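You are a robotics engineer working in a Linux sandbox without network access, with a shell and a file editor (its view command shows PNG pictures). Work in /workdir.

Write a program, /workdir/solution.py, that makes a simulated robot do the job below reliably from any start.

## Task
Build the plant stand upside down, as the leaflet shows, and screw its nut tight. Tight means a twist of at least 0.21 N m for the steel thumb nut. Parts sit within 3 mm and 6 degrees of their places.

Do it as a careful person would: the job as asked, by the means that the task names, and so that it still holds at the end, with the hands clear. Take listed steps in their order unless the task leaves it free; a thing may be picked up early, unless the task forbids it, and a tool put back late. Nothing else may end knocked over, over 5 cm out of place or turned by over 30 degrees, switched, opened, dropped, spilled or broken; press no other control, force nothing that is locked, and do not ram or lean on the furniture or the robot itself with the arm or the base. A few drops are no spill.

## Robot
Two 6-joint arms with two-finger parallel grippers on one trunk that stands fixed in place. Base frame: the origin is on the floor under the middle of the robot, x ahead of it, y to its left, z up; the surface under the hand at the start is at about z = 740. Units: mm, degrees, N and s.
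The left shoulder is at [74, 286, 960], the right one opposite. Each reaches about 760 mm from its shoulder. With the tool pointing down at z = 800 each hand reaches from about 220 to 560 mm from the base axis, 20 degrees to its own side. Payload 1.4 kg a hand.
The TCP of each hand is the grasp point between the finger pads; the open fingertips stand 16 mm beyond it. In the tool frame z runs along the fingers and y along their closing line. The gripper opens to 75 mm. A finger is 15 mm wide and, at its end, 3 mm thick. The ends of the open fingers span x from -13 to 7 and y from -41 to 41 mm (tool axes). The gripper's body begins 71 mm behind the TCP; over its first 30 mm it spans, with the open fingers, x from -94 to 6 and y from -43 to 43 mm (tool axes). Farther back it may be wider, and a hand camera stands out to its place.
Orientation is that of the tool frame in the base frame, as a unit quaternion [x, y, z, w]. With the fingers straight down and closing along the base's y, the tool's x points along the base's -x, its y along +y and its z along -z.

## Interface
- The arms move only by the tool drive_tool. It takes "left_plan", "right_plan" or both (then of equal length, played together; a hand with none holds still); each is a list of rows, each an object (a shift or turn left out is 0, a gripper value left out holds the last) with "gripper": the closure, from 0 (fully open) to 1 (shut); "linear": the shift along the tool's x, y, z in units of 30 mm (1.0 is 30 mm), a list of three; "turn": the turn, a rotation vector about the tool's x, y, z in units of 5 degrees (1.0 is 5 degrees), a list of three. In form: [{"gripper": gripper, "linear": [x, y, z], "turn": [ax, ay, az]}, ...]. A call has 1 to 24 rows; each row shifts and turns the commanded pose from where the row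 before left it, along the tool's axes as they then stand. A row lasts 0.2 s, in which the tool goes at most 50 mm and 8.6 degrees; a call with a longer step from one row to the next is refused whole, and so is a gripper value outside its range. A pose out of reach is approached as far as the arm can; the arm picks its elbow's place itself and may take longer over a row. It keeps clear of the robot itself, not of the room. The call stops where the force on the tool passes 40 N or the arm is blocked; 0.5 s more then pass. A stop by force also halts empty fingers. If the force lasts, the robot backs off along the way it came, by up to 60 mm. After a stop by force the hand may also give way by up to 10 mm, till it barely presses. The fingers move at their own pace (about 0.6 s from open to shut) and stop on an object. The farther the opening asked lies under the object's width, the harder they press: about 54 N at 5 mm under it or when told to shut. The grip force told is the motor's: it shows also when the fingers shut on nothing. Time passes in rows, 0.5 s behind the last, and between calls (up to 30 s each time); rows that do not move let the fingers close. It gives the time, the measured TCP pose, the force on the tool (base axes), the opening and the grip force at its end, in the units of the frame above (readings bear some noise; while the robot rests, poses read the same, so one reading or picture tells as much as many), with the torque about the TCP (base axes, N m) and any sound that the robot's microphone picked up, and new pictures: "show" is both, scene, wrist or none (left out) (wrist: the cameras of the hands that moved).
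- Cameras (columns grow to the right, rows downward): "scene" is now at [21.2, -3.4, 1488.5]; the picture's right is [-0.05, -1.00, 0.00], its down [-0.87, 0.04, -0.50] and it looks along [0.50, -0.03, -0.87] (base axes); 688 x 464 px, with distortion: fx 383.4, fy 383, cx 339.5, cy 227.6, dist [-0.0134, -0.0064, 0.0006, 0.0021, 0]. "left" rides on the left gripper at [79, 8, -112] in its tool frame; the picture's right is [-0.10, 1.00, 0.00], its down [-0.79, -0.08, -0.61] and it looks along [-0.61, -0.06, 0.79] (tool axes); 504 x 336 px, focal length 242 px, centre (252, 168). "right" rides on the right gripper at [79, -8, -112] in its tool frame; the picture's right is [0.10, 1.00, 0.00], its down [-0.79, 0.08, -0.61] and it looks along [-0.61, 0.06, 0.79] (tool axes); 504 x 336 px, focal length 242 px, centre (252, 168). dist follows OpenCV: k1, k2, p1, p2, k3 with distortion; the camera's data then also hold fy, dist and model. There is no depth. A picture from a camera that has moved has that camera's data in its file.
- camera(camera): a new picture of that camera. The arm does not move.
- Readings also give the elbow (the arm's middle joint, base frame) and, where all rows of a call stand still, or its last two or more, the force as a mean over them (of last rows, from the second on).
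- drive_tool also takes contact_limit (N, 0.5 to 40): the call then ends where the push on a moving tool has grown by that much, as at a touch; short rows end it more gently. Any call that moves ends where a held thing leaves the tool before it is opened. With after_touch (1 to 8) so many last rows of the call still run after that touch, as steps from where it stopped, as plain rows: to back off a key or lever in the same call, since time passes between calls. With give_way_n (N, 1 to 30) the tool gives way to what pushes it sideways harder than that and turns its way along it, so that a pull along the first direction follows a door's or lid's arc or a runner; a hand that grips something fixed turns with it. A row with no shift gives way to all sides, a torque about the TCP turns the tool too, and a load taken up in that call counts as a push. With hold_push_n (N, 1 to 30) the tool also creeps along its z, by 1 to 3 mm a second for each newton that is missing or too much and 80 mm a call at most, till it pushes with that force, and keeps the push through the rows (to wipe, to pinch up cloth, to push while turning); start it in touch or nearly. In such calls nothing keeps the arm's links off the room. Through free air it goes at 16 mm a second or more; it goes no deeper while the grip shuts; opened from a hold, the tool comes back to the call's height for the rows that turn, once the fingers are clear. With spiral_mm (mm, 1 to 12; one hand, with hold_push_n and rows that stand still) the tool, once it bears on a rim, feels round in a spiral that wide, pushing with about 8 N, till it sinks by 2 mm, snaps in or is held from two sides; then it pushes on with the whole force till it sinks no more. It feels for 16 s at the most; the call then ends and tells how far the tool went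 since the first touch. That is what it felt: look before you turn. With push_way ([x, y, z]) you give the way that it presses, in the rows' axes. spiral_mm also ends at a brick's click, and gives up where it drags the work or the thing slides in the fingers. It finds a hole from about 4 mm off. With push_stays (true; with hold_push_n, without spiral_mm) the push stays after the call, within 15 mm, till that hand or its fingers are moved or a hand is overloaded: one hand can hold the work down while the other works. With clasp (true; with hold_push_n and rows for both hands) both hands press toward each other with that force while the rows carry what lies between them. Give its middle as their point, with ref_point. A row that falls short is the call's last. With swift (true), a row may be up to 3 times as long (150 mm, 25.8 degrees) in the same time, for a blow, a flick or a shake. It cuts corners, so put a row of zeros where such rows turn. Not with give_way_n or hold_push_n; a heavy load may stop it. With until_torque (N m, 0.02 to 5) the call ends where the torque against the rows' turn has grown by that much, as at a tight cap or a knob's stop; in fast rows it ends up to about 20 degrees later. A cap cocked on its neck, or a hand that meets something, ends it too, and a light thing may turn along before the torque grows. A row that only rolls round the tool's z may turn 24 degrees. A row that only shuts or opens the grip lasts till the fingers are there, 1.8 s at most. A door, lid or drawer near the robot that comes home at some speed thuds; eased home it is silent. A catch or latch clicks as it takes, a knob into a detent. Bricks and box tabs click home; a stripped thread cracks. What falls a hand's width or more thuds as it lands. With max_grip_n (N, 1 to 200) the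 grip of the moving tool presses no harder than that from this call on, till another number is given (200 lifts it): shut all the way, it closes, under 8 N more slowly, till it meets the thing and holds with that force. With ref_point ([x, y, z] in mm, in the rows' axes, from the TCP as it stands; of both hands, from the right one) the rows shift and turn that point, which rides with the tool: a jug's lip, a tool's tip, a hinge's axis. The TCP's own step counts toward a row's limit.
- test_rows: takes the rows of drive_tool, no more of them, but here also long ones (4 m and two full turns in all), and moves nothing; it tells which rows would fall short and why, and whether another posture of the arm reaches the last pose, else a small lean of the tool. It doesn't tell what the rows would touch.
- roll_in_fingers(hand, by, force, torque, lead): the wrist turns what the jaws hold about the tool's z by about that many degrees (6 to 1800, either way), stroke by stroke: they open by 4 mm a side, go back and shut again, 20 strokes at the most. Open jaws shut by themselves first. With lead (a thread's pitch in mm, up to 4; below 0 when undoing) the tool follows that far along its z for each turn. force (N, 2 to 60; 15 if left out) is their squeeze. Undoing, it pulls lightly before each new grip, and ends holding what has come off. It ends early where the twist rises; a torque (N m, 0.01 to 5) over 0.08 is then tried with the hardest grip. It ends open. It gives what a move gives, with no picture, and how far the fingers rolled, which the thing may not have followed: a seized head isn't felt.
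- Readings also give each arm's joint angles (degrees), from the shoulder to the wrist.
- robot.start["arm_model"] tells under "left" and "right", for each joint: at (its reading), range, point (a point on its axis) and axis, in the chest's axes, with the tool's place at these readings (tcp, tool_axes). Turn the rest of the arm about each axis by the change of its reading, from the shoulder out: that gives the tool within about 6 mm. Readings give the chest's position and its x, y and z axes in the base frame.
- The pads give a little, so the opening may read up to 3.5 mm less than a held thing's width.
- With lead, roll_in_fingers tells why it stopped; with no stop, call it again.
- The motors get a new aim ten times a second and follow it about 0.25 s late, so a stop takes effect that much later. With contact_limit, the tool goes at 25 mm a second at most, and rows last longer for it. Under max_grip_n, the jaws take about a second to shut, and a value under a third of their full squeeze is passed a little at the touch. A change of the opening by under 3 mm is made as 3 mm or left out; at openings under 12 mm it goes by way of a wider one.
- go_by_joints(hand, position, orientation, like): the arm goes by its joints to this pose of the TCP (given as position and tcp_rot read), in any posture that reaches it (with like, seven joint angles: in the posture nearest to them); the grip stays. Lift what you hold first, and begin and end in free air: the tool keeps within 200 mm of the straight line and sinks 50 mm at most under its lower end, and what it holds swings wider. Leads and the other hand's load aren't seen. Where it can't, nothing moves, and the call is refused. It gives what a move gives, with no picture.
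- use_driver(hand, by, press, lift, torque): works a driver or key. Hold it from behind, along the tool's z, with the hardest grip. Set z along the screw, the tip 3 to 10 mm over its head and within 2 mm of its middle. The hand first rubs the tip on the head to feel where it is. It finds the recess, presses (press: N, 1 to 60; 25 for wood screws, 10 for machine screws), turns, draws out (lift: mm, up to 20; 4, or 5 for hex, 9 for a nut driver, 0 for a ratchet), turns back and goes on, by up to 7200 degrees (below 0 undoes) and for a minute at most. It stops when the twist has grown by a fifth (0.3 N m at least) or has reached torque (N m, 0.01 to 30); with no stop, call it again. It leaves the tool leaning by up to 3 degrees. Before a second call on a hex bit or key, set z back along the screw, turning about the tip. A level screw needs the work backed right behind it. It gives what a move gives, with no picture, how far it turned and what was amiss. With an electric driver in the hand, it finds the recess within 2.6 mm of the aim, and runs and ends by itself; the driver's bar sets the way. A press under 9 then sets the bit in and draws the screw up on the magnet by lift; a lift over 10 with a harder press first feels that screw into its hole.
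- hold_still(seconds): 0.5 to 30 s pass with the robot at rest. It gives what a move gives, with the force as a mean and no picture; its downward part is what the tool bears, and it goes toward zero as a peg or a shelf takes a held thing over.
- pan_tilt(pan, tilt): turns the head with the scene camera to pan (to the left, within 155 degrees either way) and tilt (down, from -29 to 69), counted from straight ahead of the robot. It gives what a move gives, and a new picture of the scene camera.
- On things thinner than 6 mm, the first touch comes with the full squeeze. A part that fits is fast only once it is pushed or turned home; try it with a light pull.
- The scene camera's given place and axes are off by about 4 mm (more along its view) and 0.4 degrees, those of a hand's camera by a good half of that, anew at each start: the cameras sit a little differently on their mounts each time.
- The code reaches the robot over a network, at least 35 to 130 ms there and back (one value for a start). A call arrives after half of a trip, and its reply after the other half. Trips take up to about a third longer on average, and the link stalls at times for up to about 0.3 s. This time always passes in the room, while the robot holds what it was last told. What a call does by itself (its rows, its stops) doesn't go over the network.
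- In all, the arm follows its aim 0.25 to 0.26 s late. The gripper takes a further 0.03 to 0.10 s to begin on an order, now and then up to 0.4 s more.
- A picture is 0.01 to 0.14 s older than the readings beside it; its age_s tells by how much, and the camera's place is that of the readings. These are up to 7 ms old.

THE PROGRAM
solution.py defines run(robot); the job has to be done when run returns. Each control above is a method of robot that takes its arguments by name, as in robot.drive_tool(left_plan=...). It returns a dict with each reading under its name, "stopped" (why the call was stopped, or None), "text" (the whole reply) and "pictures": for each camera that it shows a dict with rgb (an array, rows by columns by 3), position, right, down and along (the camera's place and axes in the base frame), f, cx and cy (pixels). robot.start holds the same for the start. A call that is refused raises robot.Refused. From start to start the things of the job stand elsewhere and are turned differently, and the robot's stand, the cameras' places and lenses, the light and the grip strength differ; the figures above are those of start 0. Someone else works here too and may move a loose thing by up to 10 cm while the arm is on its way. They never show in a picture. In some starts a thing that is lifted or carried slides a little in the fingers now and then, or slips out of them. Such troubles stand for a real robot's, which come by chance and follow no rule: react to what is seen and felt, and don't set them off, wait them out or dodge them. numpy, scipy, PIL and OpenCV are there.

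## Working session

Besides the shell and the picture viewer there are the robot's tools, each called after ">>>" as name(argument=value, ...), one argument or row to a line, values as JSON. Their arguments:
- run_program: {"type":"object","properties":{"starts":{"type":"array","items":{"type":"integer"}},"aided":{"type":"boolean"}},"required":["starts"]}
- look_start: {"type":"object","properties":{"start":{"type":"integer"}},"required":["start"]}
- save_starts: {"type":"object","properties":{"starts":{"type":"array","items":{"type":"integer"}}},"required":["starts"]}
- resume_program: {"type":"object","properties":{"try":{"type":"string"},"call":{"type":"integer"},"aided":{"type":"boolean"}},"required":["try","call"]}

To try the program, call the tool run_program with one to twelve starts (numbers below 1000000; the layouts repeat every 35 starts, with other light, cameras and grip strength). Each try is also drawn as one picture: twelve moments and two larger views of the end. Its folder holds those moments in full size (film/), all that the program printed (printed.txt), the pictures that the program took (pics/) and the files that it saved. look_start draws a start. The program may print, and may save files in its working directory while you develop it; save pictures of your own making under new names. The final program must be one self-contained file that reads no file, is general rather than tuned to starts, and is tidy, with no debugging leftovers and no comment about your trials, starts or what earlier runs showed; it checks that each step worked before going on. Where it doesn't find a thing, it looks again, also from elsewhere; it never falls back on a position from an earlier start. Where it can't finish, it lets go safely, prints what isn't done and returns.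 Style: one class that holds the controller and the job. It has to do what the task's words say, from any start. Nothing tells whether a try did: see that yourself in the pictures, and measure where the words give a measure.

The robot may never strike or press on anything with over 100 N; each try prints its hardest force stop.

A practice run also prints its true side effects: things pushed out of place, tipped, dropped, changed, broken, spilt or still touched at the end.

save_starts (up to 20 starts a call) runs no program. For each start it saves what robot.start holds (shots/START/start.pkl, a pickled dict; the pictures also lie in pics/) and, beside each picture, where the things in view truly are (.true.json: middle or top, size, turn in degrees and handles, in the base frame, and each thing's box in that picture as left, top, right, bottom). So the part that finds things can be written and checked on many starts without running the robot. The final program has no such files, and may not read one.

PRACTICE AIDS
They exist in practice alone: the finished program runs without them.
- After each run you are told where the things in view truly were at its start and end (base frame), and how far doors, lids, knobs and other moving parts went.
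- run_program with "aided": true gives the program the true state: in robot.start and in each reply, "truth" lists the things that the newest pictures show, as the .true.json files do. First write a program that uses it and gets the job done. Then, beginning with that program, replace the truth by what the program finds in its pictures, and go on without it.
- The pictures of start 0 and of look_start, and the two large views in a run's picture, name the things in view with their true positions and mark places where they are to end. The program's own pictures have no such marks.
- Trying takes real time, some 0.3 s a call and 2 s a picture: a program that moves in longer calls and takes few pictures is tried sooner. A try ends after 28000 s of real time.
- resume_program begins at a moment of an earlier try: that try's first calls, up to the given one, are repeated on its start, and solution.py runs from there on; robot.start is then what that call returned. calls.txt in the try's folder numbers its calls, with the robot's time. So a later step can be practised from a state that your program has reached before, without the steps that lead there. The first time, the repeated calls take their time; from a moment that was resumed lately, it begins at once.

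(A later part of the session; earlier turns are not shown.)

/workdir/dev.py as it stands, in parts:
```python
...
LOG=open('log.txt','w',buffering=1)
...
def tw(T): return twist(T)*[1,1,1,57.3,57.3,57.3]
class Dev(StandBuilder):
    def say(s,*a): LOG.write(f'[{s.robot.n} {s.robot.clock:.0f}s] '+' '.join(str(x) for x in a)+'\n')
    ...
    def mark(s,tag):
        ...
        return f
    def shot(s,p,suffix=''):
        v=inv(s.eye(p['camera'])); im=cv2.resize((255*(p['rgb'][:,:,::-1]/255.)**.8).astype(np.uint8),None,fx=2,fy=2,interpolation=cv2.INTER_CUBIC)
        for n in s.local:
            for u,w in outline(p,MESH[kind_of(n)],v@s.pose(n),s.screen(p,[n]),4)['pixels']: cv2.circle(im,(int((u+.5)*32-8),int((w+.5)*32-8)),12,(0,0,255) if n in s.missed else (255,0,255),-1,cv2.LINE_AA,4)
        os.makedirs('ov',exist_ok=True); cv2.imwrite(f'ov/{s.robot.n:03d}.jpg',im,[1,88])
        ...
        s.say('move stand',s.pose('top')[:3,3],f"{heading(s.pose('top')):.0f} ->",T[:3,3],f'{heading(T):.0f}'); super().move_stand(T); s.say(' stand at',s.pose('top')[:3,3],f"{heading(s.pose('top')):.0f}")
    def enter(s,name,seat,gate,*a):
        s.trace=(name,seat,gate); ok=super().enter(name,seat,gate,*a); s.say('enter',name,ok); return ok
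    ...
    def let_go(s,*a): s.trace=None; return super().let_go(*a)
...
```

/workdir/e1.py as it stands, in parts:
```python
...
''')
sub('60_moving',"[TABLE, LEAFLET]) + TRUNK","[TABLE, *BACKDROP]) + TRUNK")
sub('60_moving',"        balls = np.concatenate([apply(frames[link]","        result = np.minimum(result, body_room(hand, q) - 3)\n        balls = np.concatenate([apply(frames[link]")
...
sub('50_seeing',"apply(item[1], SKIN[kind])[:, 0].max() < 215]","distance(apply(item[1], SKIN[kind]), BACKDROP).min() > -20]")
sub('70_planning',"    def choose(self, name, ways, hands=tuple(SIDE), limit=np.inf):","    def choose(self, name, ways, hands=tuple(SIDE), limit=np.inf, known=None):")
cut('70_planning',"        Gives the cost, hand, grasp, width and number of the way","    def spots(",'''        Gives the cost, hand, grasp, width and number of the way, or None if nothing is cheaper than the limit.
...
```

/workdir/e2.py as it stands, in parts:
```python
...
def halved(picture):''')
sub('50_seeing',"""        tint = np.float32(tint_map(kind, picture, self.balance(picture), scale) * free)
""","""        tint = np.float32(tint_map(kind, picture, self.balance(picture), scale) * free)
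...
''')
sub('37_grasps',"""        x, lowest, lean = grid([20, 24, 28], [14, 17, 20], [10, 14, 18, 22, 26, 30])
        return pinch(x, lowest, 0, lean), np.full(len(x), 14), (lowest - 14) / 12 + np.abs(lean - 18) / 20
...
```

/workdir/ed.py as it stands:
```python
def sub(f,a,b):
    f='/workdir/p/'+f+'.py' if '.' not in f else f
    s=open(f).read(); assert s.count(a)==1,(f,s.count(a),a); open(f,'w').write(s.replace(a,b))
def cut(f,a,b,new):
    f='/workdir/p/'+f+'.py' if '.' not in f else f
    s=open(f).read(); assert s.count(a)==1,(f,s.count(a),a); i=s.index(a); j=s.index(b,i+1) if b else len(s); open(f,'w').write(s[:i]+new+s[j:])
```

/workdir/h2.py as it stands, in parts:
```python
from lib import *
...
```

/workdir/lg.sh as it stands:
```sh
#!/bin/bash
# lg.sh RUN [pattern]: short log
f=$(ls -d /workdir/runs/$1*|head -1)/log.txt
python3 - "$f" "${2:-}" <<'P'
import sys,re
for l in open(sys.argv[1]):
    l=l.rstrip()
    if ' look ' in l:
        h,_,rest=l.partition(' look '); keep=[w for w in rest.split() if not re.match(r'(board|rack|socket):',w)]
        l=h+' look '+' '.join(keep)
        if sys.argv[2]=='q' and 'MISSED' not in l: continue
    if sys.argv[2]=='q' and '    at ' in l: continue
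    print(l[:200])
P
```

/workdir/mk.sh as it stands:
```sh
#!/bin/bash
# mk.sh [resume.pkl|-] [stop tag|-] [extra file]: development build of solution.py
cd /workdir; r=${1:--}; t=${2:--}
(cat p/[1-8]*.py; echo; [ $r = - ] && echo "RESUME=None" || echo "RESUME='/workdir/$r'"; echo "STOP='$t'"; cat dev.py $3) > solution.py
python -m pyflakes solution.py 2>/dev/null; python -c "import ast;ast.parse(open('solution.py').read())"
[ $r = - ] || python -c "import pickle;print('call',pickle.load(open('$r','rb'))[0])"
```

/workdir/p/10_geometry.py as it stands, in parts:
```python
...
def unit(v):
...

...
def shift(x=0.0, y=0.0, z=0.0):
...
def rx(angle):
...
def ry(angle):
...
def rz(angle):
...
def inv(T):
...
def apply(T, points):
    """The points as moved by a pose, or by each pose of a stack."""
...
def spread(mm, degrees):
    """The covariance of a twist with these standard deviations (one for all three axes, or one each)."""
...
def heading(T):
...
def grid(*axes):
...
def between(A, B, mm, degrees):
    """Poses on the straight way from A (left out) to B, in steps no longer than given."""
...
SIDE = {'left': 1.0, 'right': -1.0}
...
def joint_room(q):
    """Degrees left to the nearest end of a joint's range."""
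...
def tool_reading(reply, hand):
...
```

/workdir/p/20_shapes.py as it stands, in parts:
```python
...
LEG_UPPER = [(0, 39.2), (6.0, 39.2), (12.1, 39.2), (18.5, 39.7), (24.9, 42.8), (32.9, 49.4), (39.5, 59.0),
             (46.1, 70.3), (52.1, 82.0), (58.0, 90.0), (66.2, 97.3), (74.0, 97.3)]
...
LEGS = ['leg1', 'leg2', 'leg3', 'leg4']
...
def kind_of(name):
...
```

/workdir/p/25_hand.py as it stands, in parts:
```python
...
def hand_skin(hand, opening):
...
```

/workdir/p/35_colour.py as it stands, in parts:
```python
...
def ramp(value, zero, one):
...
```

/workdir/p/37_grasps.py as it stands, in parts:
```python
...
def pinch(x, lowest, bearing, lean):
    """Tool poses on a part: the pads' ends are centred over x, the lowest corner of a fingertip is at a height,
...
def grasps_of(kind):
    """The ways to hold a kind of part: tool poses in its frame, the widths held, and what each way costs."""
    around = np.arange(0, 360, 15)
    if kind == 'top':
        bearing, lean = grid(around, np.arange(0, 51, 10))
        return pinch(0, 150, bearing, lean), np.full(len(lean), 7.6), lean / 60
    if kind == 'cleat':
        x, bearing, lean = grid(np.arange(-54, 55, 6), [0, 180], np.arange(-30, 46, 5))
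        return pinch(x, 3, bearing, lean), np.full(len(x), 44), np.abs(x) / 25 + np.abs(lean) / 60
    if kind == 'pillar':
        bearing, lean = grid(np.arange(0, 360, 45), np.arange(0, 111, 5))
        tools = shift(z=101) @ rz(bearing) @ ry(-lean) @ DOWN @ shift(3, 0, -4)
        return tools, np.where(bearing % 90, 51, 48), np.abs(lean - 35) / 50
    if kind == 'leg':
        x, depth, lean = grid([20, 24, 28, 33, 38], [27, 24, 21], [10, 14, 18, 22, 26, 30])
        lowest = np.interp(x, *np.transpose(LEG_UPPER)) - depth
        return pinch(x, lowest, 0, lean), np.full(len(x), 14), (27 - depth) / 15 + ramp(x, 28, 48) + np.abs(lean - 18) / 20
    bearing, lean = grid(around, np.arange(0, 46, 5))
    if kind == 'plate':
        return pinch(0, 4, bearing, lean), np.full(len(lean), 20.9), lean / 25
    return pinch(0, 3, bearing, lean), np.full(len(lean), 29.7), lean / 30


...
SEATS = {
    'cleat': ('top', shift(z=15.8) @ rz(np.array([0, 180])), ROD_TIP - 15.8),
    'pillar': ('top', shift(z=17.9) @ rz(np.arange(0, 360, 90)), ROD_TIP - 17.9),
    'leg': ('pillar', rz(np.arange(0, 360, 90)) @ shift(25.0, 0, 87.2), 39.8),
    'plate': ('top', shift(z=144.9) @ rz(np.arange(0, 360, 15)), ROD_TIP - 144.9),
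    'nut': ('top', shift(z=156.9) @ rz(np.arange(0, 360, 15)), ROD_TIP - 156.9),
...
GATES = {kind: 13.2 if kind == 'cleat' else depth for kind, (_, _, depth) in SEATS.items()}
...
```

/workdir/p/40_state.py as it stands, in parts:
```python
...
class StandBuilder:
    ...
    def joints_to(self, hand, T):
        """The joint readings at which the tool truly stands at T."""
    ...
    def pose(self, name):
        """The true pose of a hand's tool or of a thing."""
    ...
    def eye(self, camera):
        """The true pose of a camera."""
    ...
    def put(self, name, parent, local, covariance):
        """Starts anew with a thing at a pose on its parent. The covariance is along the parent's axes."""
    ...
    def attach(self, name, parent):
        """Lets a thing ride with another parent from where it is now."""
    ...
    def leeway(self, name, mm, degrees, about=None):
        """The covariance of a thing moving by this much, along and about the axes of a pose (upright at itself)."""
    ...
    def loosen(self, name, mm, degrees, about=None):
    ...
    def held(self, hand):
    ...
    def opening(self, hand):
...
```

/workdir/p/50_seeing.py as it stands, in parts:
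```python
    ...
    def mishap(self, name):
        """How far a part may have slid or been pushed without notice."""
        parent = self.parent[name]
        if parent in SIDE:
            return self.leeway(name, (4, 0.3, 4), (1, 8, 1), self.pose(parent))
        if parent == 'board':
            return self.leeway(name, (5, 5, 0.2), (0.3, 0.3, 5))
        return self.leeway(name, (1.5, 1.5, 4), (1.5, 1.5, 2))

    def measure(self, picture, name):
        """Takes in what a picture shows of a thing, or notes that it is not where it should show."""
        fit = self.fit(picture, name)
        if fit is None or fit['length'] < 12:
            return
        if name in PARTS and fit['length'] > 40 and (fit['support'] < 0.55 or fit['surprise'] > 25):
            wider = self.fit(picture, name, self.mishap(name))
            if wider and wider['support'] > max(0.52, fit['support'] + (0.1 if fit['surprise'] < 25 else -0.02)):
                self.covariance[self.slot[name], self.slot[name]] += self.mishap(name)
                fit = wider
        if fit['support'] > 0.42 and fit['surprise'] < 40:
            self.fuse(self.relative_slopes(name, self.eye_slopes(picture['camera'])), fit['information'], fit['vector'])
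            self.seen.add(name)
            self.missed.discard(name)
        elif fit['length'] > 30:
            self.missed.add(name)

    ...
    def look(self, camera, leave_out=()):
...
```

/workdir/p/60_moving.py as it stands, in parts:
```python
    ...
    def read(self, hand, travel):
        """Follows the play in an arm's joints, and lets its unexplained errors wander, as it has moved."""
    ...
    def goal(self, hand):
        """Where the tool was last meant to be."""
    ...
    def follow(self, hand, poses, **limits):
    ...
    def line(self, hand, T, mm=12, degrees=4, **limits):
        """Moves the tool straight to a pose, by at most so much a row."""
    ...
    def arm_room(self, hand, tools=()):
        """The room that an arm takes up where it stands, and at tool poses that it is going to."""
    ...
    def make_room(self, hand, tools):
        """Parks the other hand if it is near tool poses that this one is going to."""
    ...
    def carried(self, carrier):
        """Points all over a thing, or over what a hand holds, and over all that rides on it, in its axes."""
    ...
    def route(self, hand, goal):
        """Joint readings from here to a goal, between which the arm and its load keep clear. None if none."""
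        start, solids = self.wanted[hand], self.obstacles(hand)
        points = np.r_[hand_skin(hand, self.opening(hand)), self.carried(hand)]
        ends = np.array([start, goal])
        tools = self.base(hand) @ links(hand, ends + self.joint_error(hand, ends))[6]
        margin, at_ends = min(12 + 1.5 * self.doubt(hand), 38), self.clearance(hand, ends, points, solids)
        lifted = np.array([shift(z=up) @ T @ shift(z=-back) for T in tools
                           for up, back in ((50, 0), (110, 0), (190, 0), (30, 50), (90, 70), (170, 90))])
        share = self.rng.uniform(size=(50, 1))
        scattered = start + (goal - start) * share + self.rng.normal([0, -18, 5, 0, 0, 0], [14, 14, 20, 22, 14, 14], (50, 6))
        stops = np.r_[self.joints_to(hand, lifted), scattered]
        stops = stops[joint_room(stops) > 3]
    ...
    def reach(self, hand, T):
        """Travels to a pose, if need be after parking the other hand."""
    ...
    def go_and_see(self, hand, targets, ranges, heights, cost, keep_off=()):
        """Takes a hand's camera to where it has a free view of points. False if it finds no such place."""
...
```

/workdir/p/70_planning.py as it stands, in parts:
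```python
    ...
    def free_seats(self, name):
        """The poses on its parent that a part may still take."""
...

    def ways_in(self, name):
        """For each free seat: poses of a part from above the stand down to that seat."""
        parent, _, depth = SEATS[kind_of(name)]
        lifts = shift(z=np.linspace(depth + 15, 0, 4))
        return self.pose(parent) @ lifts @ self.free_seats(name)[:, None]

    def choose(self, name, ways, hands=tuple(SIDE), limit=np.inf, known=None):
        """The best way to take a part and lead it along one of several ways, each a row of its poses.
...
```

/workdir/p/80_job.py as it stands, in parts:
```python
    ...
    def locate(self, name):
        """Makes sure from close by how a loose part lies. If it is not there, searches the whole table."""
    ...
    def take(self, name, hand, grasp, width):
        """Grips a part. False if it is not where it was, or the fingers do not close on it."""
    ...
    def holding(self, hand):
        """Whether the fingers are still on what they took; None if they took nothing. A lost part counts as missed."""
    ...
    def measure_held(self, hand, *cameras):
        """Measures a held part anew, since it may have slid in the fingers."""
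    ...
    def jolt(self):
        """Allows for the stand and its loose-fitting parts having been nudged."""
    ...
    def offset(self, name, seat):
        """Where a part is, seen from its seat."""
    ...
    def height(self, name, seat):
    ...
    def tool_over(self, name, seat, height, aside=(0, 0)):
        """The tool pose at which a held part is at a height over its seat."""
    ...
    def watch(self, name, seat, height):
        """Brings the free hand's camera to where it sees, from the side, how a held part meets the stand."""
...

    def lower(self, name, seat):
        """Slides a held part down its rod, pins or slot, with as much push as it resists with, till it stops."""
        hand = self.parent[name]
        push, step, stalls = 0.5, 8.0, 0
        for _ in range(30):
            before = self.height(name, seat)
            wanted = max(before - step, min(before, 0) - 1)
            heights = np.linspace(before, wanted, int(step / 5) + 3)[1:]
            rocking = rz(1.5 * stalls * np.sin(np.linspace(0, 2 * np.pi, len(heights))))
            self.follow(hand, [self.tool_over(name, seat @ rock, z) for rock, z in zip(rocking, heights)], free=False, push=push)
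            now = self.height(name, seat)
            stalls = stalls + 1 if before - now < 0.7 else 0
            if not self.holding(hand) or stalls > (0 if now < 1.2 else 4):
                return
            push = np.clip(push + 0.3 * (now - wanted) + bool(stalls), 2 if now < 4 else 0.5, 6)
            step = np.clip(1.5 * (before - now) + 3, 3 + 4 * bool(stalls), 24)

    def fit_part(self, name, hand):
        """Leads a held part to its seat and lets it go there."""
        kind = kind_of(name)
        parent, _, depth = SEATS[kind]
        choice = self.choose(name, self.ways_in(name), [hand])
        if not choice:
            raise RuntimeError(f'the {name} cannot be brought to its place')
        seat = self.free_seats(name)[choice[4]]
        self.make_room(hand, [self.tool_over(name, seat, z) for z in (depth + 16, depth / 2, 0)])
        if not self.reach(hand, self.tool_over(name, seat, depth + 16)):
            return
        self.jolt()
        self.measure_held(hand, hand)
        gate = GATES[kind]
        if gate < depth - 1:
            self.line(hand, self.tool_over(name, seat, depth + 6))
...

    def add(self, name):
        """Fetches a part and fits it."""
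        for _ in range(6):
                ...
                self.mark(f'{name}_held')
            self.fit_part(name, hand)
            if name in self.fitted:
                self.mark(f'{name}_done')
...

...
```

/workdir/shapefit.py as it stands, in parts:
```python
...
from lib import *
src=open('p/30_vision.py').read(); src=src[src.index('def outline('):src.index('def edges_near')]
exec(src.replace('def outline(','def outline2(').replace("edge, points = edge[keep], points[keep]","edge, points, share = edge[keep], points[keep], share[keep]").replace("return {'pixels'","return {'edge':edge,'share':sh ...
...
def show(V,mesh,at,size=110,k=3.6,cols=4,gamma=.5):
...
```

```bash
cd /workdir; export OMP_NUM_THREADS=1 OPENBLAS_NUM_THREADS=1
cat > e3.py <<'E'
from ed import *
cut('37_grasps',"        x, depth, lean = grid([20, 24","    bearing, lean = grid(around, np.arange(0, 46, 5))",'''        x, depth, lean = grid([19, 23, 27, 32, 37], [38, 33, 28, 23], [10, 14, 18, 22, 26, 30])
        by_faces = pinch(x, np.interp(x, *np.transpose(LEG_UPPER)) - depth, 0, lean)
        costs = (38 - depth) / 25 + ramp(x, 28, 48) + np.abs(lean - 18) / 20
        side, bearing, lean = grid([90, -90], [0, 180], np.arange(-30, 61, 10))
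        by_edges = shift(15, 0, 21.3) @ ry(-7) @ rx(side) @ pinch(0, -4.5, bearing, lean)
        return (np.r_[by_faces, by_edges], np.r_[np.full(len(x), 14), np.full(len(side), 36.5)],
                np.r_[costs, 4 + np.abs(lean) / 60])
''')
sub('50_seeing','''    def measure(self, picture, name):
        """Takes in what a picture shows of a thing, or notes that it is not where it should show."""
        fit = self.fit(picture, name)
''','''    def slid(self, picture, name, expected):
        """Tries ways in which a held part may have slid. If one fits clearly better, the part is taken to sit so."""
        tool, before = self.pose(self.parent[name]), self.local[name]
        downward = unit(-tool[2, :3] * [1, 0, 1])
        best = (1.15 * evidence(expected) + 4, before)
        for mm, angle in zip(*grid([0, 6, 12, 18, 24], [0, -12, 12])):
            self.local[name] = shift(*mm * downward) @ shift(z=8) @ ry(angle) @ shift(z=-8) @ before
            fit = self.fit(picture, name, self.mishap(name))
            if evidence(fit) > best[0] and fit['support'] > 0.55:
                best = (evidence(fit), inv(tool) @ self.eye(picture['camera']) @ fit['pose'])
        self.local[name] = best[1]
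        if best[1] is not before:
            self.covariance[self.slot[name], self.slot[name]] += self.mishap(name)
        return best[1] is not before

    def measure(self, picture, name):
        """Takes in what a picture shows of a thing, or notes that it is not where it should show."""
        fit = self.fit(picture, name)
        if self.parent[name] in SIDE and self.slid(picture, name, fit):
            fit = self.fit(picture, name)
''')
sub('50_seeing',"return self.leeway(name, (4, 0.3, 4), (1, 8, 1), self.pose(parent))","return self.leeway(name, (3, 0.3, 3.5), (0.8, 7, 0.8), self.pose(parent))")
open('p/30_vision.py','a').write('''def evidence(fit):
    """How strongly a fit speaks for its pose."""
    return max(fit['length'] * (fit['support'] - 0.35), 0) if fit else 0


''')
sub('60_moving',"""        points = np.r_[hand_skin(hand, self.opening(hand)), self.carried(hand)]
        ends =""","""        points = np.r_[hand_skin(hand, self.opening(hand)), self.carried(hand),
                       self.carried(hand)[::2] - 10 * self.pose(hand)[2, :3]]
        ends =""")
cut('80_job',"    def enter(","    def lower(",'''    def within_reach(self, name, seat):
        """Whether a part is still held, and so that its hand can lead it to a seat."""
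        hand = self.parent[name]
        return hand in SIDE and self.holding(hand) and bool(self.choose(name, self.ways_in(name, seat[None]), [hand]))

    def enter(self, name, seat, gate, watchers):
        """Leads a held part past the height at which it meets its hole or pins. False if it stays on the rim.

        Each dab that ends on the rim rules out the spots around it; the next goes where the hole is likeliest.
        """
        hand = self.parent[name]
        spots = np.stack(grid(*[np.arange(-4, 4.1, 0.4)] * 2), -1)
        apart = np.linalg.norm(spots[:, None] - spots, axis=2)
        outward = (0.5 * (name in LEGS), 0)
        odds = np.exp(-np.linalg.norm(spots - outward, axis=1) / 0.6)
        for dab in range(10):
            if dab % 2 == 0:
                self.line(hand, self.tool_over(name, seat, gate + 6, outward), mm=6)
                self.measure_held(hand, hand, *watchers)
            if not self.within_reach(name, seat):
                return False
            aside = spots[np.argmax(np.exp(-apart ** 2 / 2) @ odds)]
            heights = gate + np.array([5, 4, 2, 0, -2, -4, -4.5, -5])
            way = np.r_[between(self.goal(hand), self.tool_over(name, seat, heights[0], aside), 5, 2),
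                        [self.tool_over(name, seat, z, aside) for z in heights[1:]]]
            self.follow(hand, way, free=False, push=np.r_[np.zeros(len(way) - 3), 0.5, 1, 1.5])
            rim = self.offset(name, seat)
            if rim[2] > gate + 4 or np.linalg.norm(rim[:2]) > 6:
                return False
            if rim[2] > gate - 3:
                circle = rim[:2] + 1.5 * apply(rz(np.arange(0, 360, 60)), (1, 0, 0))[:, 0, :2]
                self.follow(hand, [self.tool_over(name, seat, rim[2] - 3, at) for at in [*circle, rim[:2]]],
                            free=False, push=2.5)
            if self.height(name, seat) < gate - 3:
                return bool(self.holding(hand))
            odds *= 1 - 0.9 * np.exp(-(np.linalg.norm(spots - rim[:2], axis=1) / 1.3) ** 4)
            self.jolt()
        return False

''')
cut('80_job',"    def fit_part(","    def add(",'''    def hover(self, name, seat):
        """Brings a held part over its seat, with room for it to slide in the fingers, and measures it there."""
        hand, depth = self.parent[name], SEATS[kind_of(name)][2]
        self.make_room(hand, [self.tool_over(name, seat, z) for z in (depth + 16, depth / 2, 0)])
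        tools = np.array([self.tool_over(name, seat, depth + above) for above in (28, 22, 15)])
        if not self.reach(hand, tools[np.argmax(np.minimum(joint_room(self.joints_to(hand, tools)), 8))]):
            return False
        self.jolt()
        self.measure_held(hand, hand)
        return self.within_reach(name, seat)

    def fit_part(self, name, seat):
        """Leads a held part to a seat and lets it go there. If it does not go in, it is lifted clear again."""
        hand, gate = self.parent[name], GATES[kind_of(name)]
        parent, _, depth = SEATS[kind_of(name)]
        if not self.hover(name, seat):
            return
        if gate < depth - 1:
            self.line(hand, self.tool_over(name, seat, depth + 6))
            self.line(hand, self.tool_over(name, seat, gate + 20), mm=8)
        watchers = self.watch(name, seat, gate)
        self.measure_held(hand, *watchers)
        self.mark(f'{name}_gate')
        if not self.within_reach(name, seat) or not self.enter(name, seat, gate, watchers):
            rise = depth + 20 - self.height(name, seat) if self.held(hand) else 30
            self.line(hand, shift(z=rise) @ self.pose(hand), mm=6)
            return
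        self.lower(name, seat)
        self.attach(name, parent)
        self.fitted.append(name)
        self.let_go(hand, self.width[hand])
        self.put(name, parent, seat, spread((0.4, 0.4, 2), (0.5, 0.7, 1.5)))
        self.jolt()
        for camera in [hand, *watchers]:
            self.look(camera)
        self.say(name, 'seated at', self.offset(name, seat))

''')
sub('80_job',"            self.fit_part(name, hand)\n","""            choice = self.choose(name, self.ways_in(name), [hand])
            if not choice:
                raise RuntimeError(f'the {name} cannot be brought to its place')
            self.fit_part(name, self.free_seats(name)[choice[4]])
""")
sub('70_planning','''    def ways_in(self, name):
        """For each free seat: poses of a part from above the stand down to that seat."""''','''    def ways_in(self, name, seats=None):
        """For given seats, or else all free ones: poses of a part from above the stand down to that seat."""''')
sub('70_planning',"lifts @ self.free_seats(name)[:, None]","lifts @ (self.free_seats(name) if seats is None else seats)[:, None]")
sub('dev.py',"    def shot(s,","""    def slid(s,p,name,e):
        notes=list(p.get('notes',[])); before=s.local[name]; r=super().slid(p,name,e); p['notes']=notes
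        if r: s.say('SLID',name,p['camera'],tw(shift(z=-8)@s.local[name]@inv(before)@shift(z=8)))
        return r
    def shot(s,""")
E
python e3.py; python t6.py 0 5 9 12 29; ./mk.sh runs/022_start36/st/leg2_done.pkl -
```

```text
 0 cleat:3.8r,10,x-32 pillar:0.2r,45 L1:1.2r,30 L2:1.4r,30 [365,-20,60]L3:0.8r,18 [365,-20,90]L4:0.8r,18 plate:1.0l,20 nut:0.6l,15  5s
 5 cleat:2.9l,45,x-37 pillar:0.2l,45 [395,60,-30]L1:1.5r,30 [395,60,60]L2:1.5r,30 L3:NONE L4:NONE plate:1.2l,25 nut:0.6l,15  3s
 9 [400,30,-15]cleat:2.8l,5,x-13 pillar:0.0l,35 L1:1.2r,30 L2:1.4r,30 [400,30,-120]L3:3.1r,26 [400,30,-90]L4:3.1r,26 plate:1.4l,30 nut:0.6l,15  4s
12 [395,20,-15]cleat:2.4l,20,x9 pillar:NONE L1:1.0r,30 L2:1.2r,30 [395,20,-75]L3:2.0r,22 [395,20,-90]L4:2.0r,22 plate:1.5l,35 nut:0.6l,15  4s
29 cleat:2.1l,45,x37 pillar:0.6l,65 L1:1.3l,30 L2:1.5r,30 [335,84,-120]L3:2.9r,26 [335,84,-90]L4:2.9r,26 plate:0.6l,0 nut:0.0l,0  3s
call 151
```

>>> resume_program(
  try="022_start36",
  call=151,
)

```text
start 36: the program ran to its end; ended at 484 s after 145 calls; force stops 0; side effects: none; picture: runs/023_start36/film.png
truly, at the start (base frame, mm): round stand top middle [527.0, -132.0, 839.0], turned -89.0 degrees; maple cleat middle [362.0, -39.0, 761.0], turned -89.0 degrees; turned pillar middle [495.0, 291.0, 803.0], turned 13.0 degrees; curved walnut leg middle [514.0, -303.0, 810.0], turned 1.0 degrees; curved walnut leg middle [514.0, -359.0, 810.0], turned 1.0 degrees; curved walnut leg middle [515.0, -415.0, 810.0], turned 1.0 degrees; curved walnut leg middle [516.0, -471.0, 810.0], turned 1.0 degrees; brass leg plate middle [588.0, 36.0, 758.0], turned -110.0 degrees; steel thumb nut middle [467.0, 123.0, 760.0], turned -59.0 degrees; leg holder middle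 [490.0, -387.0, 768.0], turned -89.0 degrees; pillar holder middle [563.0, 158.0, 763.0], turned -89.0 degrees
truly, at the end (base frame, mm): round stand top middle [394.0, -124.0, 839.0], turned 92.0 degrees; maple cleat middle [394.0, -124.0, 777.0], turned 91.0 degrees; turned pillar middle [394.0, -124.0, 833.0], turned -179.0 degrees; curved walnut leg middle [395.0, -189.0, 904.0], turned -89.0 degrees; curved walnut leg middle [329.0, -125.0, 904.0], turned -179.0 degrees; curved walnut leg middle [459.0, -123.0, 904.0], turned 1.0 degrees; curved walnut leg middle [393.0, -59.0, 904.0], turned 91.0 degrees; brass leg plate middle [393.0, -124.0, 903.0], turned -138.0 degrees; steel thumb nut middle [467.0, 123.0, 760.0], turned -59.0 degrees; plant stand board middle [487.0, -133.0, 746.0], turned -89.0 degrees; leg holder middle [490.0, -387.0, 768.0], turned -89.0 degrees; pillar holder middle [563.0, 158.0, 763.0], turned -89.0 degrees; plant stand leaflet middle [798.0, -30.0, 873.0], turned -95.0 degrees
fitted ['cleat', 'pillar', 'leg1', 'leg2', 'leg3', 'leg4', 'plate'] real 260s cpu 29s
```

```bash
cd /workdir; ./lg.sh 023 | grep -v " look " | cut -c1-150; ./lg.sh 023 | grep -A14 "MARK plate_held" | grep look | cut -c1-170
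```

```text
[155 268s] find top True [ 492.2 -148.6  751.9] yaw 61 tilt 0 top:0.65/276/0 cleat:0.86/165/1 pillar:0.84/244/1 leg1:0.85/82/5 leg2:0.88/29/2
[155 268s] move stand [ 492.2 -148.6  751.9] 61 -> [ 401.9 -120.1  751.8] 1
[155 268s] take top right lean 20 [ -2.4   2.4 167.4]
[166 283s]  took True gap 7.0 [ 0.5  0.   0.6 -0.3  0.   0. ]
[175 294s]  stand at [ 401.2 -119.4  751.8] 1
[175 294s] take leg3 right lean 18 [23.9  0.  38.9]
[185 306s]  took True gap 13.2 [ 1.8  0.   3.   0.   0.1 -0. ]
[187 308s] MARK leg3_held
[190 315s] SLID leg3 right [10.5 -0.3 21.5 -0.5  2.2  0.8]
[190 315s] TRAVEL FAILED left [ 343.  -116.1  910.9]
[190 315s] TRAVEL FAILED left [ 344.1 -116.4  919.8]
[190 315s] TRAVEL FAILED left [ 343.  -116.1  908. ]
[190 315s] MARK leg3_gate
[191 321s]    at [-1.9  0.7  6.3 -0.   0.2 -0.2] want [0.6 0.1 6. ] push 0.0
[193 324s]    at [-0.1 -0.9  1.  -0.5 -0.3 -0.3] want [ 0.4  0.  -5. ] push 1.5
[194 326s]    at [-0.3 -0.7  0.9 -0.  -0.1  0.1] want [-0.  -0.9 -2. ] push 2.5
[195 328s]    at [ 3.6 -0.8  0.8 -0.5 -0.4 -0. ] want [ 0.8  0.4 -5. ] push 1.5
[196 330s]    at [ 2.9 -0.7  0.8 -0.2  0.3 -0.2] want [ 3.6 -0.8 -2.2] push 2.5
[197 332s]    at [ 1.5  1.3  5.3  0.3  0.2 -0.3] want [0.5 0.  6. ] push 0.0
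[199 334s]    at [ 0.9  1.  -3.8 -0.   0.  -0. ] want [ 0.8  0.4 -4.9] push 1.5
[199 334s] enter leg3 True
[200 336s]    at [ 0.7  0.8 -8.8 -0.1 -0.   0. ] want [  0.   -0.  -11.8] push 0.5
[201 337s]    at [  0.6   0.6 -17.8  -0.1  -0.    0. ] want [  0.   -0.  -19.2] push 1.4
[202 339s]    at [ -0.1   0.6 -35.9   0.1  -0.    0.1] want [  0.   -0.  -34.2] push 1.9
[203 340s]    at [ -0.    0.4 -39.3  -0.   -0.1  -0. ] want [  0.   -0.  -40.8] push 2.0
[204 342s]    at [  0.1   0.5 -39.4   0.   -0.1   0. ] want [  0.   -0.  -40.8] push 2.4
[208 345s] leg3 seated at [-0.2 -0.1  0.9]
[208 345s] MARK leg3_done
[211 350s] find top True [ 401.  -119.3  752. ] yaw 1 tilt 0 top:0.64/230/0 cleat:0.90/145/1 pillar:0.89/183/2 leg1:0.86/82/1 leg2:0.86/87/1
[211 350s] move stand [ 401.  -119.3  752. ] 1 -> [ 400.8 -119.   752.1] -89
[211 350s] take top right lean 10 [ -1.5  -0.9 167. ]
[219 365s]  took True gap 6.8 [-1.3  0.  -1.9  0.  -0.2 -0.1]
[228 378s]  stand at [ 398.5 -120.   751.9] -89
[228 378s] take leg4 right lean 18 [19.9  0.  36.3]
[238 390s]  took True gap 13.2 [-0.1  0.   2.5  0.   0.1 -0. ]
[240 392s] MARK leg4_held
[243 399s] SLID leg4 right [ 4.  -0.   6.5 -0.2  5.6  0.4]
[245 406s] MARK leg4_gate
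[246 408s]    at [-0.7 -0.5  7.7 -0.5  0.2  0. ] want [0.6 0.  6.1] push 0.0
[249 412s]    at [ 0.6 -0.4 -0.8 -0.5 -0.3  0. ] want [ 0.4  0.  -5. ] push 1.5
[250 414s]    at [-0.2 -0.9 -0.8 -0.5 -0.3 -0.1] want [ 0.6 -0.4 -3.8] push 2.5
[251 416s]    at [ 0.2 -1.  -0.9 -0.5 -0.3 -0.2] want [ 0.4  0.4 -4.9] push 1.5
[252 418s]    at [-0.1 -1.2 -0.6 -0.3 -0.1 -0.1] want [ 0.2 -1.  -3.8] push 2.5
[253 419s]    at [-0.8  1.   5.   0.  -0.  -0.1] want [0.5 0.  6. ] push 0.0
[256 423s]    at [ 0.4  1.1 -4.8 -0.3 -0.2 -0. ] want [ 0.4  0.8 -5. ] push 1.5
[256 423s] enter leg4 True
[257 424s]    at [  0.6   0.4 -11.   -0.3  -0.1   0.1] want [  0.    0.  -12.8] push 0.5
[258 425s]    at [  0.7   0.6 -24.   -0.1  -0.1   0.1] want [  0.    0.  -23.3] push 1.0
[259 427s]    at [  0.6   0.3 -39.2  -0.2  -0.1   0.2] want [  0.    0.  -40.8] push 0.9
[260 429s]    at [  0.4   0.6 -40.6   0.1   0.1   0. ] want [  0.    0.  -40.8] push 2.0
[261 430s]    at [  0.4   0.5 -40.7   0.    0.    0.1] want [  0.    0.  -41.6] push 2.1
[266 434s] leg4 seated at [-0.9 -0.1 -0.3]
[266 434s] MARK leg4_done
[269 445s] find plate True [592.6  41.5 751.8] yaw 1 tilt 0 plate:0.82/162/1
[269 445s] take plate left lean 40 [-5.6  3.2 20.8]
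[276 455s]  took True gap 20.5 [-1.1 -0.  -0.4  0.1 -0.2  0.2]
[278 457s] MARK plate_held
[283 469s] MARK plate_gate
[284 471s]    at [ 0.9 -0.5  6.9 -0.2 -0.4  0. ] want [-0. -0.  6.] push 0.0
[287 474s]    at [ -0.6  -0.3 -10.3   0.2   0.5  -0.1] want [-0.  0. -5.] push 1.5
[287 474s] enter plate True
[288 476s]    at [ -0.5   0.1 -20.4   0.1   0.3  -0.1] want [ -0.    0.  -18.3] push 0.5
[289 477s]    at [ -0.2   0.  -28.2   0.    0.1  -0.1] want [ -0.    0.  -29.1] push 0.5
[290 479s]    at [ -0.6  -0.3 -28.9  -0.1   0.   -0.1] want [ -0.    0.  -29.2] push 2.0
[291 480s]    at [ -0.5  -0.3 -28.9  -0.1   0.   -0.1] want [ -0.    0.  -29.9] push 2.1
[296 483s] plate seated at [ 0.3 -0.4  0.3]
[296 483s] MARK plate_done
[296 483s] END ['cleat', 'pillar', 'leg1', 'leg2', 'leg3', 'leg4', 'plate']
[280 462s] look left doubt 0.6 top:0.82/27/1 pillar:0.85/141/2 leg1:0.58/112/4 leg2:0.69/184/10 leg3:0.55/174/4 leg4:0.58/65/5 plate:0.70/159/4
[283 469s] look right doubt 0.4 top:0.76/23/2 pillar:0.91/105/4 leg1:0.68/184/37 WIDE-leg1:0.70/186/7 leg2:0.75/173/8 leg3:0.89/94/4 leg4:0.89/104/6 plate:0.80/81/0
[285 471s] look left doubt 0.5 top:0.97/14/1 pillar:0.80/166/3 leg1:0.26/120/7 WIDE-leg1:0.63/83/2 leg2:0.61/222/1 leg3:0.53/168/7 WIDE-leg3:0.59/167/5 leg4:0.52/168/9 WI
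[286 471s] look right doubt 0.4 top:0.74/21/0 pillar:0.78/120/0 leg1:0.67/170/7 leg2:0.74/174/2 leg3:0.89/94/0 leg4:0.90/97/1 plate:0.84/82/1 MISSED rack
[295 483s] look left doubt 0.5 top:0.85/27/0 pillar:0.66/45/0 leg1:0.49/63/1 WIDE-leg1:0.48/61/0 leg2:0.59/225/5 leg3:0.58/145/3 leg4:0.52/181/13 WIDE-leg4:0.54/179/2 pla
[296 483s] look right doubt 0.4 top:0.65/15/1 pillar:0.94/24/3 leg1:0.66/166/4 leg2:0.75/165/2 leg3:0.90/90/0 leg4:0.90/90/5 plate:0.78/103/1
```

```bash
cd /workdir; cat > x3.py <<'E'
def MAIN(b):
    name='nut'; b.locate(name); c=b.choose(name,b.ways_in(name)); hand=c[1]
    assert b.take(name,*c[1:4]); b.line(hand,shift(z=50)@b.goal(hand),mm=8); b.measure_held(hand,hand); b.mark('nut_held')
    seat=b.free_seats(name)[b.choose(name,b.ways_in(name),[hand])[4]]; gate=GATES['nut']
    b.hover(name,seat); w=b.watch(name,seat,gate); b.measure_held(hand,*w); b.trace=(name,seat,gate)
    b.line(hand,b.tool_over(name,seat,gate+6),mm=6); b.measure_held(hand,hand,*w); b.seat=seat; b.mark('nut_gate')
    for k in range(3):
        b.follow(hand,[b.tool_over(name,seat,gate+z) for z in (5,4,2,0,-2,-4,-4.5,-5)],free=False,push=[0,0,0,0,0,.5,1,1.5+k]); b.look(w[0])
        b.say('offset',b.offset(name,seat)-[0,0,gate])
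        if k<2: b.line(hand,b.tool_over(name,seat,gate+6),mm=6)
    b.mark('nut_on')
E
./mk.sh runs/023_start36/st/plate_done.pkl - x3.py
```

```text
call 296
```

>>> resume_program(
  try="023_start36",
  call=296,
)

```text
start 36: the program ran to its end; ended at 532 s after 32 calls; force stops 0; side effects: stand nut is still touched; picture: runs/024_start36/film.png
truly, at the start (base frame, mm): round stand top middle [527.0, -132.0, 839.0], turned -89.0 degrees; maple cleat middle [362.0, -39.0, 761.0], turned -89.0 degrees; turned pillar middle [495.0, 291.0, 803.0], turned 13.0 degrees; curved walnut leg middle [514.0, -303.0, 810.0], turned 1.0 degrees; curved walnut leg middle [514.0, -359.0, 810.0], turned 1.0 degrees; curved walnut leg middle [515.0, -415.0, 810.0], turned 1.0 degrees; curved walnut leg middle [516.0, -471.0, 810.0], turned 1.0 degrees; brass leg plate middle [588.0, 36.0, 758.0], turned -110.0 degrees; steel thumb nut middle [467.0, 123.0, 760.0], turned -59.0 degrees; leg holder middle [490.0, -387.0, 768.0], turned -89.0 degrees; pillar holder middle [563.0, 158.0, 763.0], turned -89.0 degrees
truly, at the end (base frame, mm): round stand top middle [395.0, -127.0, 839.0], turned 92.0 degrees; maple cleat middle [396.0, -127.0, 777.0], turned 92.0 degrees; turned pillar middle [395.0, -127.0, 834.0], turned -180.0 degrees; curved walnut leg middle [395.0, -192.0, 904.0], turned -90.0 degrees; curved walnut leg middle [330.0, -128.0, 904.0], turned -180.0 degrees; curved walnut leg middle [454.0, -21.0, 759.0], turned 177.0 degrees; curved walnut leg middle [367.0, -6.0, 767.0], turned 29.0 degrees; brass leg plate middle [394.0, -126.0, 903.0], turned -126.0 degrees; steel thumb nut middle [395.0, -127.0, 925.0],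 turned -77.0 degrees; plant stand board middle [487.0, -133.0, 746.0], turned -89.0 degrees; leg holder middle [490.0, -386.0, 768.0], turned -89.0 degrees; pillar holder middle [563.0, 158.0, 763.0], turned -89.0 degrees; plant stand leaflet middle [798.0, -30.0, 873.0], turned -95.0 degrees
fitted ['cleat', 'pillar', 'leg1', 'leg2', 'leg3', 'leg4', 'plate'] real 56s cpu 6s
```

```bash
cd /workdir; ./lg.sh 024 | cut -c1-190
```

```text
[300 494s] look left doubt 0.5 top:0.19/114/6 WIDE-top:0.47/111/2 MISSED top
[300 494s] find nut True [470.7 127.2 752.6] yaw -6 tilt 2 nut:0.72/64/0
[300 494s] take nut left lean 35 [-5.   2.9 20.1]
[303 498s] look left doubt 0.4 top:0.41/149/39 WIDE-top:0.44/149/2 cleat:0.42/74/6 WIDE-cleat:0.71/78/6 pillar:0.59/99/35 WIDE-pillar:0.69/110/7 leg3:0.12/33/0 leg4:0.23/64/3 WIDE-leg4:0.42/
[305 499s] look left doubt 0.4 top:0.44/140/28 WIDE-top:0.48/140/2 cleat:0.69/68/2 pillar:0.77/111/4 leg3:0.14/31/4 leg4:0.32/41/8 WIDE-leg4:0.54/49/10 nut:0.75/89/2 MISSED leg3
[311 506s]  took True gap 28.4 [-1.   0.   0.   0.  -0.  -0.2]
[313 508s] look left doubt 0.4 top:0.42/148/19 WIDE-top:0.47/150/1 cleat:0.86/60/1 pillar:0.73/114/1 leg3:0.15/40/2 WIDE-leg3:0.21/43/1 leg4:0.50/59/18 WIDE-leg4:0.62/74/8 plate:0.83/12/0 nu
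[313 508s] MARK nut_held
[315 513s] look left doubt 0.6 top:0.64/19/2 pillar:0.80/20/1 leg1:0.54/94/1 WIDE-leg1:0.54/95/1 leg2:0.69/185/7 leg3:0.03/154/1 WIDE-leg3:0.05/155/8 leg4:0.39/20/1 plate:0.70/160/49 WIDE-pl
[317 518s] look right doubt 0.4 top:0.76/15/7 pillar:0.82/29/7 leg1:0.67/154/4 leg2:0.76/155/6 leg3:0.41/90/0 WIDE-leg3:0.48/92/4 leg4:0.37/84/2 WIDE-leg4:0.36/85/1 plate:0.86/102/1 nut:0.63
[318 520s]    at [-0.6 -1.1  8.5  0.1 -0.1 -0.1] want [ 0.  -0.   5.9] push 0.0
[319 520s] look left doubt 0.5 top:0.52/17/0 pillar:0.61/56/7 leg1:0.53/71/2 WIDE-leg1:0.55/70/1 leg2:0.69/226/1 leg3:0.02/158/0 WIDE-leg3:0.03/158/0 leg4:0.27/139/6 WIDE-leg4:0.24/130/2 pla
[320 520s] look right doubt 0.4 top:0.71/15/1 pillar:0.96/24/0 leg1:0.66/156/1 leg2:0.76/156/1 leg3:0.39/90/0 WIDE-leg3:0.46/93/1 leg4:0.39/85/5 WIDE-leg4:0.37/87/1 plate:0.85/102/0 nut:0.69
[320 520s] MARK nut_gate
[321 524s]    at [ 0.8  0.3 -6.3  0.1 -0.3  0.2] want [ 0.1  0.1 -5. ] push 1.5
[322 524s] look right doubt 0.4 pillar:0.95/24/0 leg1:0.66/156/1 leg2:0.75/156/2 leg3:0.39/90/0 WIDE-leg3:0.49/90/5 leg4:0.38/86/5 WIDE-leg4:0.37/86/1 plate:0.84/103/0 nut:0.63/29/2 MISSED l
[322 524s] offset [ 1.3  0.3 -5.8]
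[323 525s]    at [-0.8  0.2  5.6  0.2  0.2 -0.1] want [0.  0.1 5.9] push 0.0
[324 528s]    at [ 0.6 -1.2 -6.   0.2 -0.5  0. ] want [ 0.   0.1 -5.1] push 2.5
[325 528s] look right doubt 0.4 pillar:0.94/24/0 leg1:0.67/156/1 leg2:0.74/156/2 leg3:0.39/90/0 WIDE-leg3:0.49/90/3 leg4:0.37/85/7 WIDE-leg4:0.39/86/2 plate:0.84/102/0 nut:0.62/29/1 MISSED l
[325 528s] offset [ 0.8 -1.1 -5.6]
[326 529s]    at [ 0.6 -1.2  4.3  0.2 -0.4  0. ] want [-0.   0.   5.9] push 0.0
[327 531s]    at [ 0.1 -1.5 -8.8  0.1  0.2  0.4] want [-0.   0.  -5.1] push 3.5
[328 531s] look right doubt 0.4 pillar:0.77/23/7 leg1:0.61/156/8 leg2:0.63/157/12 leg3:0.36/90/1 WIDE-leg3:0.47/92/1 leg4:0.34/84/4 WIDE-leg4:0.38/85/1 plate:0.81/99/3 nut:0.67/28/2 MISSED l
[328 531s] offset [ 0.6 -1.5 -8.3]
[328 531s] MARK nut_on
[328 531s] END ['cleat', 'pillar', 'leg1', 'leg2', 'leg3', 'leg4', 'plate']
```

View /workdir/runs/024_start36/film.png

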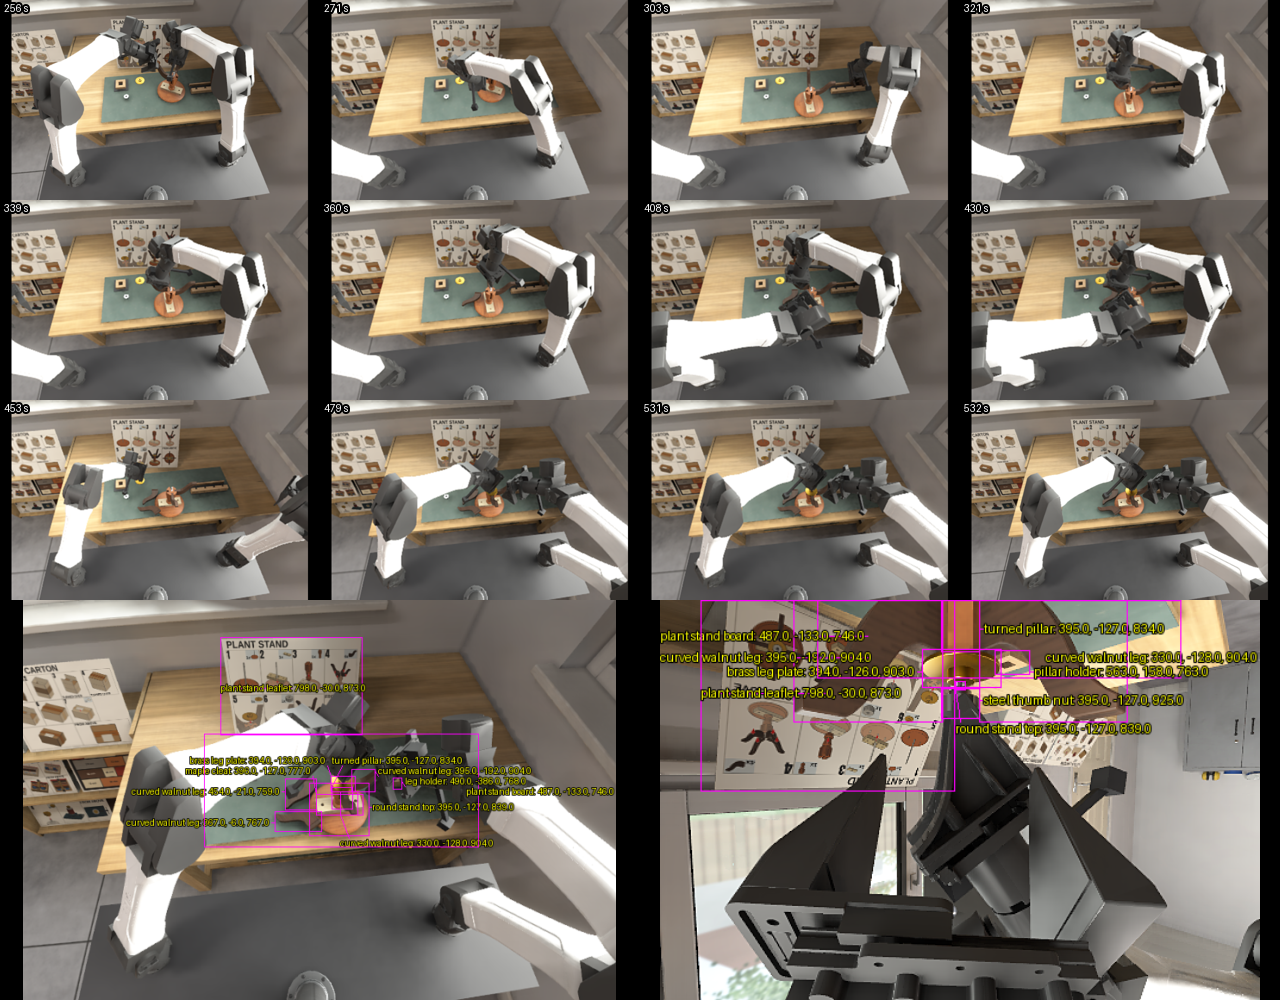

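```bash
cd /workdir; cat > x3.py <<'E'
def MAIN(b):
    for l,T in (('leg3',shift(454,-21,759)@rz(177)),('leg4',shift(367,-6,767)@rz(29))):
        b.fitted.remove(l); del b.local[l],b.parent[l]
    b.jolt(); b.jolt(); b.loosen('top',(3,3,0),(0,0,2))
    name='nut'; b.locate(name); c=b.choose(name,b.ways_in(name)); hand=c[1]
    assert b.take(name,*c[1:4]); b.line(hand,shift(z=50)@b.goal(hand),mm=8); b.measure_held(hand,hand); b.mark('nut_held')
    seat=b.free_seats(name)[b.choose(name,b.ways_in(name),[hand])[4]]; gate=GATES['nut']
    b.hover(name,seat); w=b.watch(name,seat,gate); b.measure_held(hand,*w)
    b.enter(name,seat,gate,w); b.look(w[0]); b.lower(name,seat); b.look(w[0])
    b.attach(name,'top'); b.let_go(hand,30); b.loosen(name,(.5,.5,2),(1,1,5)); b.look(w[0]); b.look(hand); b.say('released at',b.offset(name,seat)); b.mark('nut_on')
    h='right'; best=None
    for a in range(0,360,15):
        G=pinch(0,3,a,0); r=joint_room(b.joints_to(h,b.pose(name)@rz(np.array([-50,0,50]))@G)).min()
        if best is None or r>best[0]: best=(r,G)
    b.say('room',best[0]); assert b.take(name,h,best[1],29.7); b.attach(name,'top')
    b.go_and_see('left',apply(b.pose(name),[(0,0,0),(0,0,10)]),[200,240,280],[5,15,25],lambda s:3*np.abs(s[:,2]+.25),b.arm_room(h,[b.pose(h)@rz(a) for a in (-60,-30,30,60)]))
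    b.look('left'); b.mark('nut_gripped')
    for k in range(6):
        b.reply=b.robot.roll_in_fingers(hand=h,by=360,lead=1.25,torque=0.3); b.read(h,np.ones(6)*20); b.aim[h],b.wanted[h]=tool_reading(b.reply,h),b.joints[h]
        LOG.write(b.reply['text'][-400:]+'\n'); b.loosen(name,(.5,.5,2),(1,1,5)); b.jolt(); b.loosen('top',(2,2,0),(0,0,8)); b.look('left')
        b.say('nut',b.offset(name,seat),'tool',(inv(b.pose('top'))@b.pose(h))[:3,3],'top',b.pose('top')[:3,3],heading(b.pose('top')),b.joints[h])
E
./mk.sh runs/023_start36/st/plate_done.pkl - x3.py
```

```text
call 296
```

>>> resume_program(
  try="023_start36",
  call=296,
)

```text
start 36: the program ran to its end; ended at 552 s after 43 calls; force stops 0; side effects: none; picture: runs/025_start36/film.png
truly, at the start (base frame, mm): round stand top middle [527.0, -132.0, 839.0], turned -89.0 degrees; maple cleat middle [362.0, -39.0, 761.0], turned -89.0 degrees; turned pillar middle [495.0, 291.0, 803.0], turned 13.0 degrees; curved walnut leg middle [514.0, -303.0, 810.0], turned 1.0 degrees; curved walnut leg middle [514.0, -359.0, 810.0], turned 1.0 degrees; curved walnut leg middle [515.0, -415.0, 810.0], turned 1.0 degrees; curved walnut leg middle [516.0, -471.0, 810.0], turned 1.0 degrees; brass leg plate middle [588.0, 36.0, 758.0], turned -110.0 degrees; steel thumb nut middle [467.0, 123.0, 760.0], turned -59.0 degrees; leg holder middle [490.0, -387.0, 768.0], turned -89.0 degrees; pillar holder middle [563.0, 158.0, 763.0], turned -89.0 degrees
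truly, at the end (base frame, mm): round stand top middle [396.0, -127.0, 839.0], turned 92.0 degrees; maple cleat middle [396.0, -127.0, 777.0], turned 91.0 degrees; turned pillar middle [396.0, -127.0, 833.0], turned 180.0 degrees; curved walnut leg middle [396.0, -192.0, 904.0], turned -90.0 degrees; curved walnut leg middle [331.0, -127.0, 904.0], turned 180.0 degrees; curved walnut leg middle [454.0, -21.0, 759.0], turned 177.0 degrees; curved walnut leg middle [367.0, -6.0, 767.0], turned 29.0 degrees; brass leg plate middle [396.0, -127.0, 903.0], turned -127.0 degrees; steel thumb nut middle [396.0, -127.0, 925.0], turned -144.0 degrees; plant stand board middle [487.0, -133.0, 746.0], turned -89.0 degrees; leg holder middle [490.0, -386.0, 768.0], turned -89.0 degrees; pillar holder middle [563.0, 158.0, 763.0], turned -89.0 degrees; plant stand leaflet middle [798.0, -30.0, 873.0], turned -95.0 degrees
Traceback (most recent call last):
  File "solution.py", line 2006, in run
    try: MAIN(b)
         ~~~~^^^
  File "solution.py", line 2025, in MAIN
    b.say('room',best[0]); assert b.take(name,h,best[1],29.7); b.attach(name,'top')
                                  ~~~~~~^^^^^^^^^^^^^^^^^^^^^
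AssertionError

fitted ['cleat', 'pillar', 'leg1', 'leg2', 'plate'] real 57s cpu 6s
```

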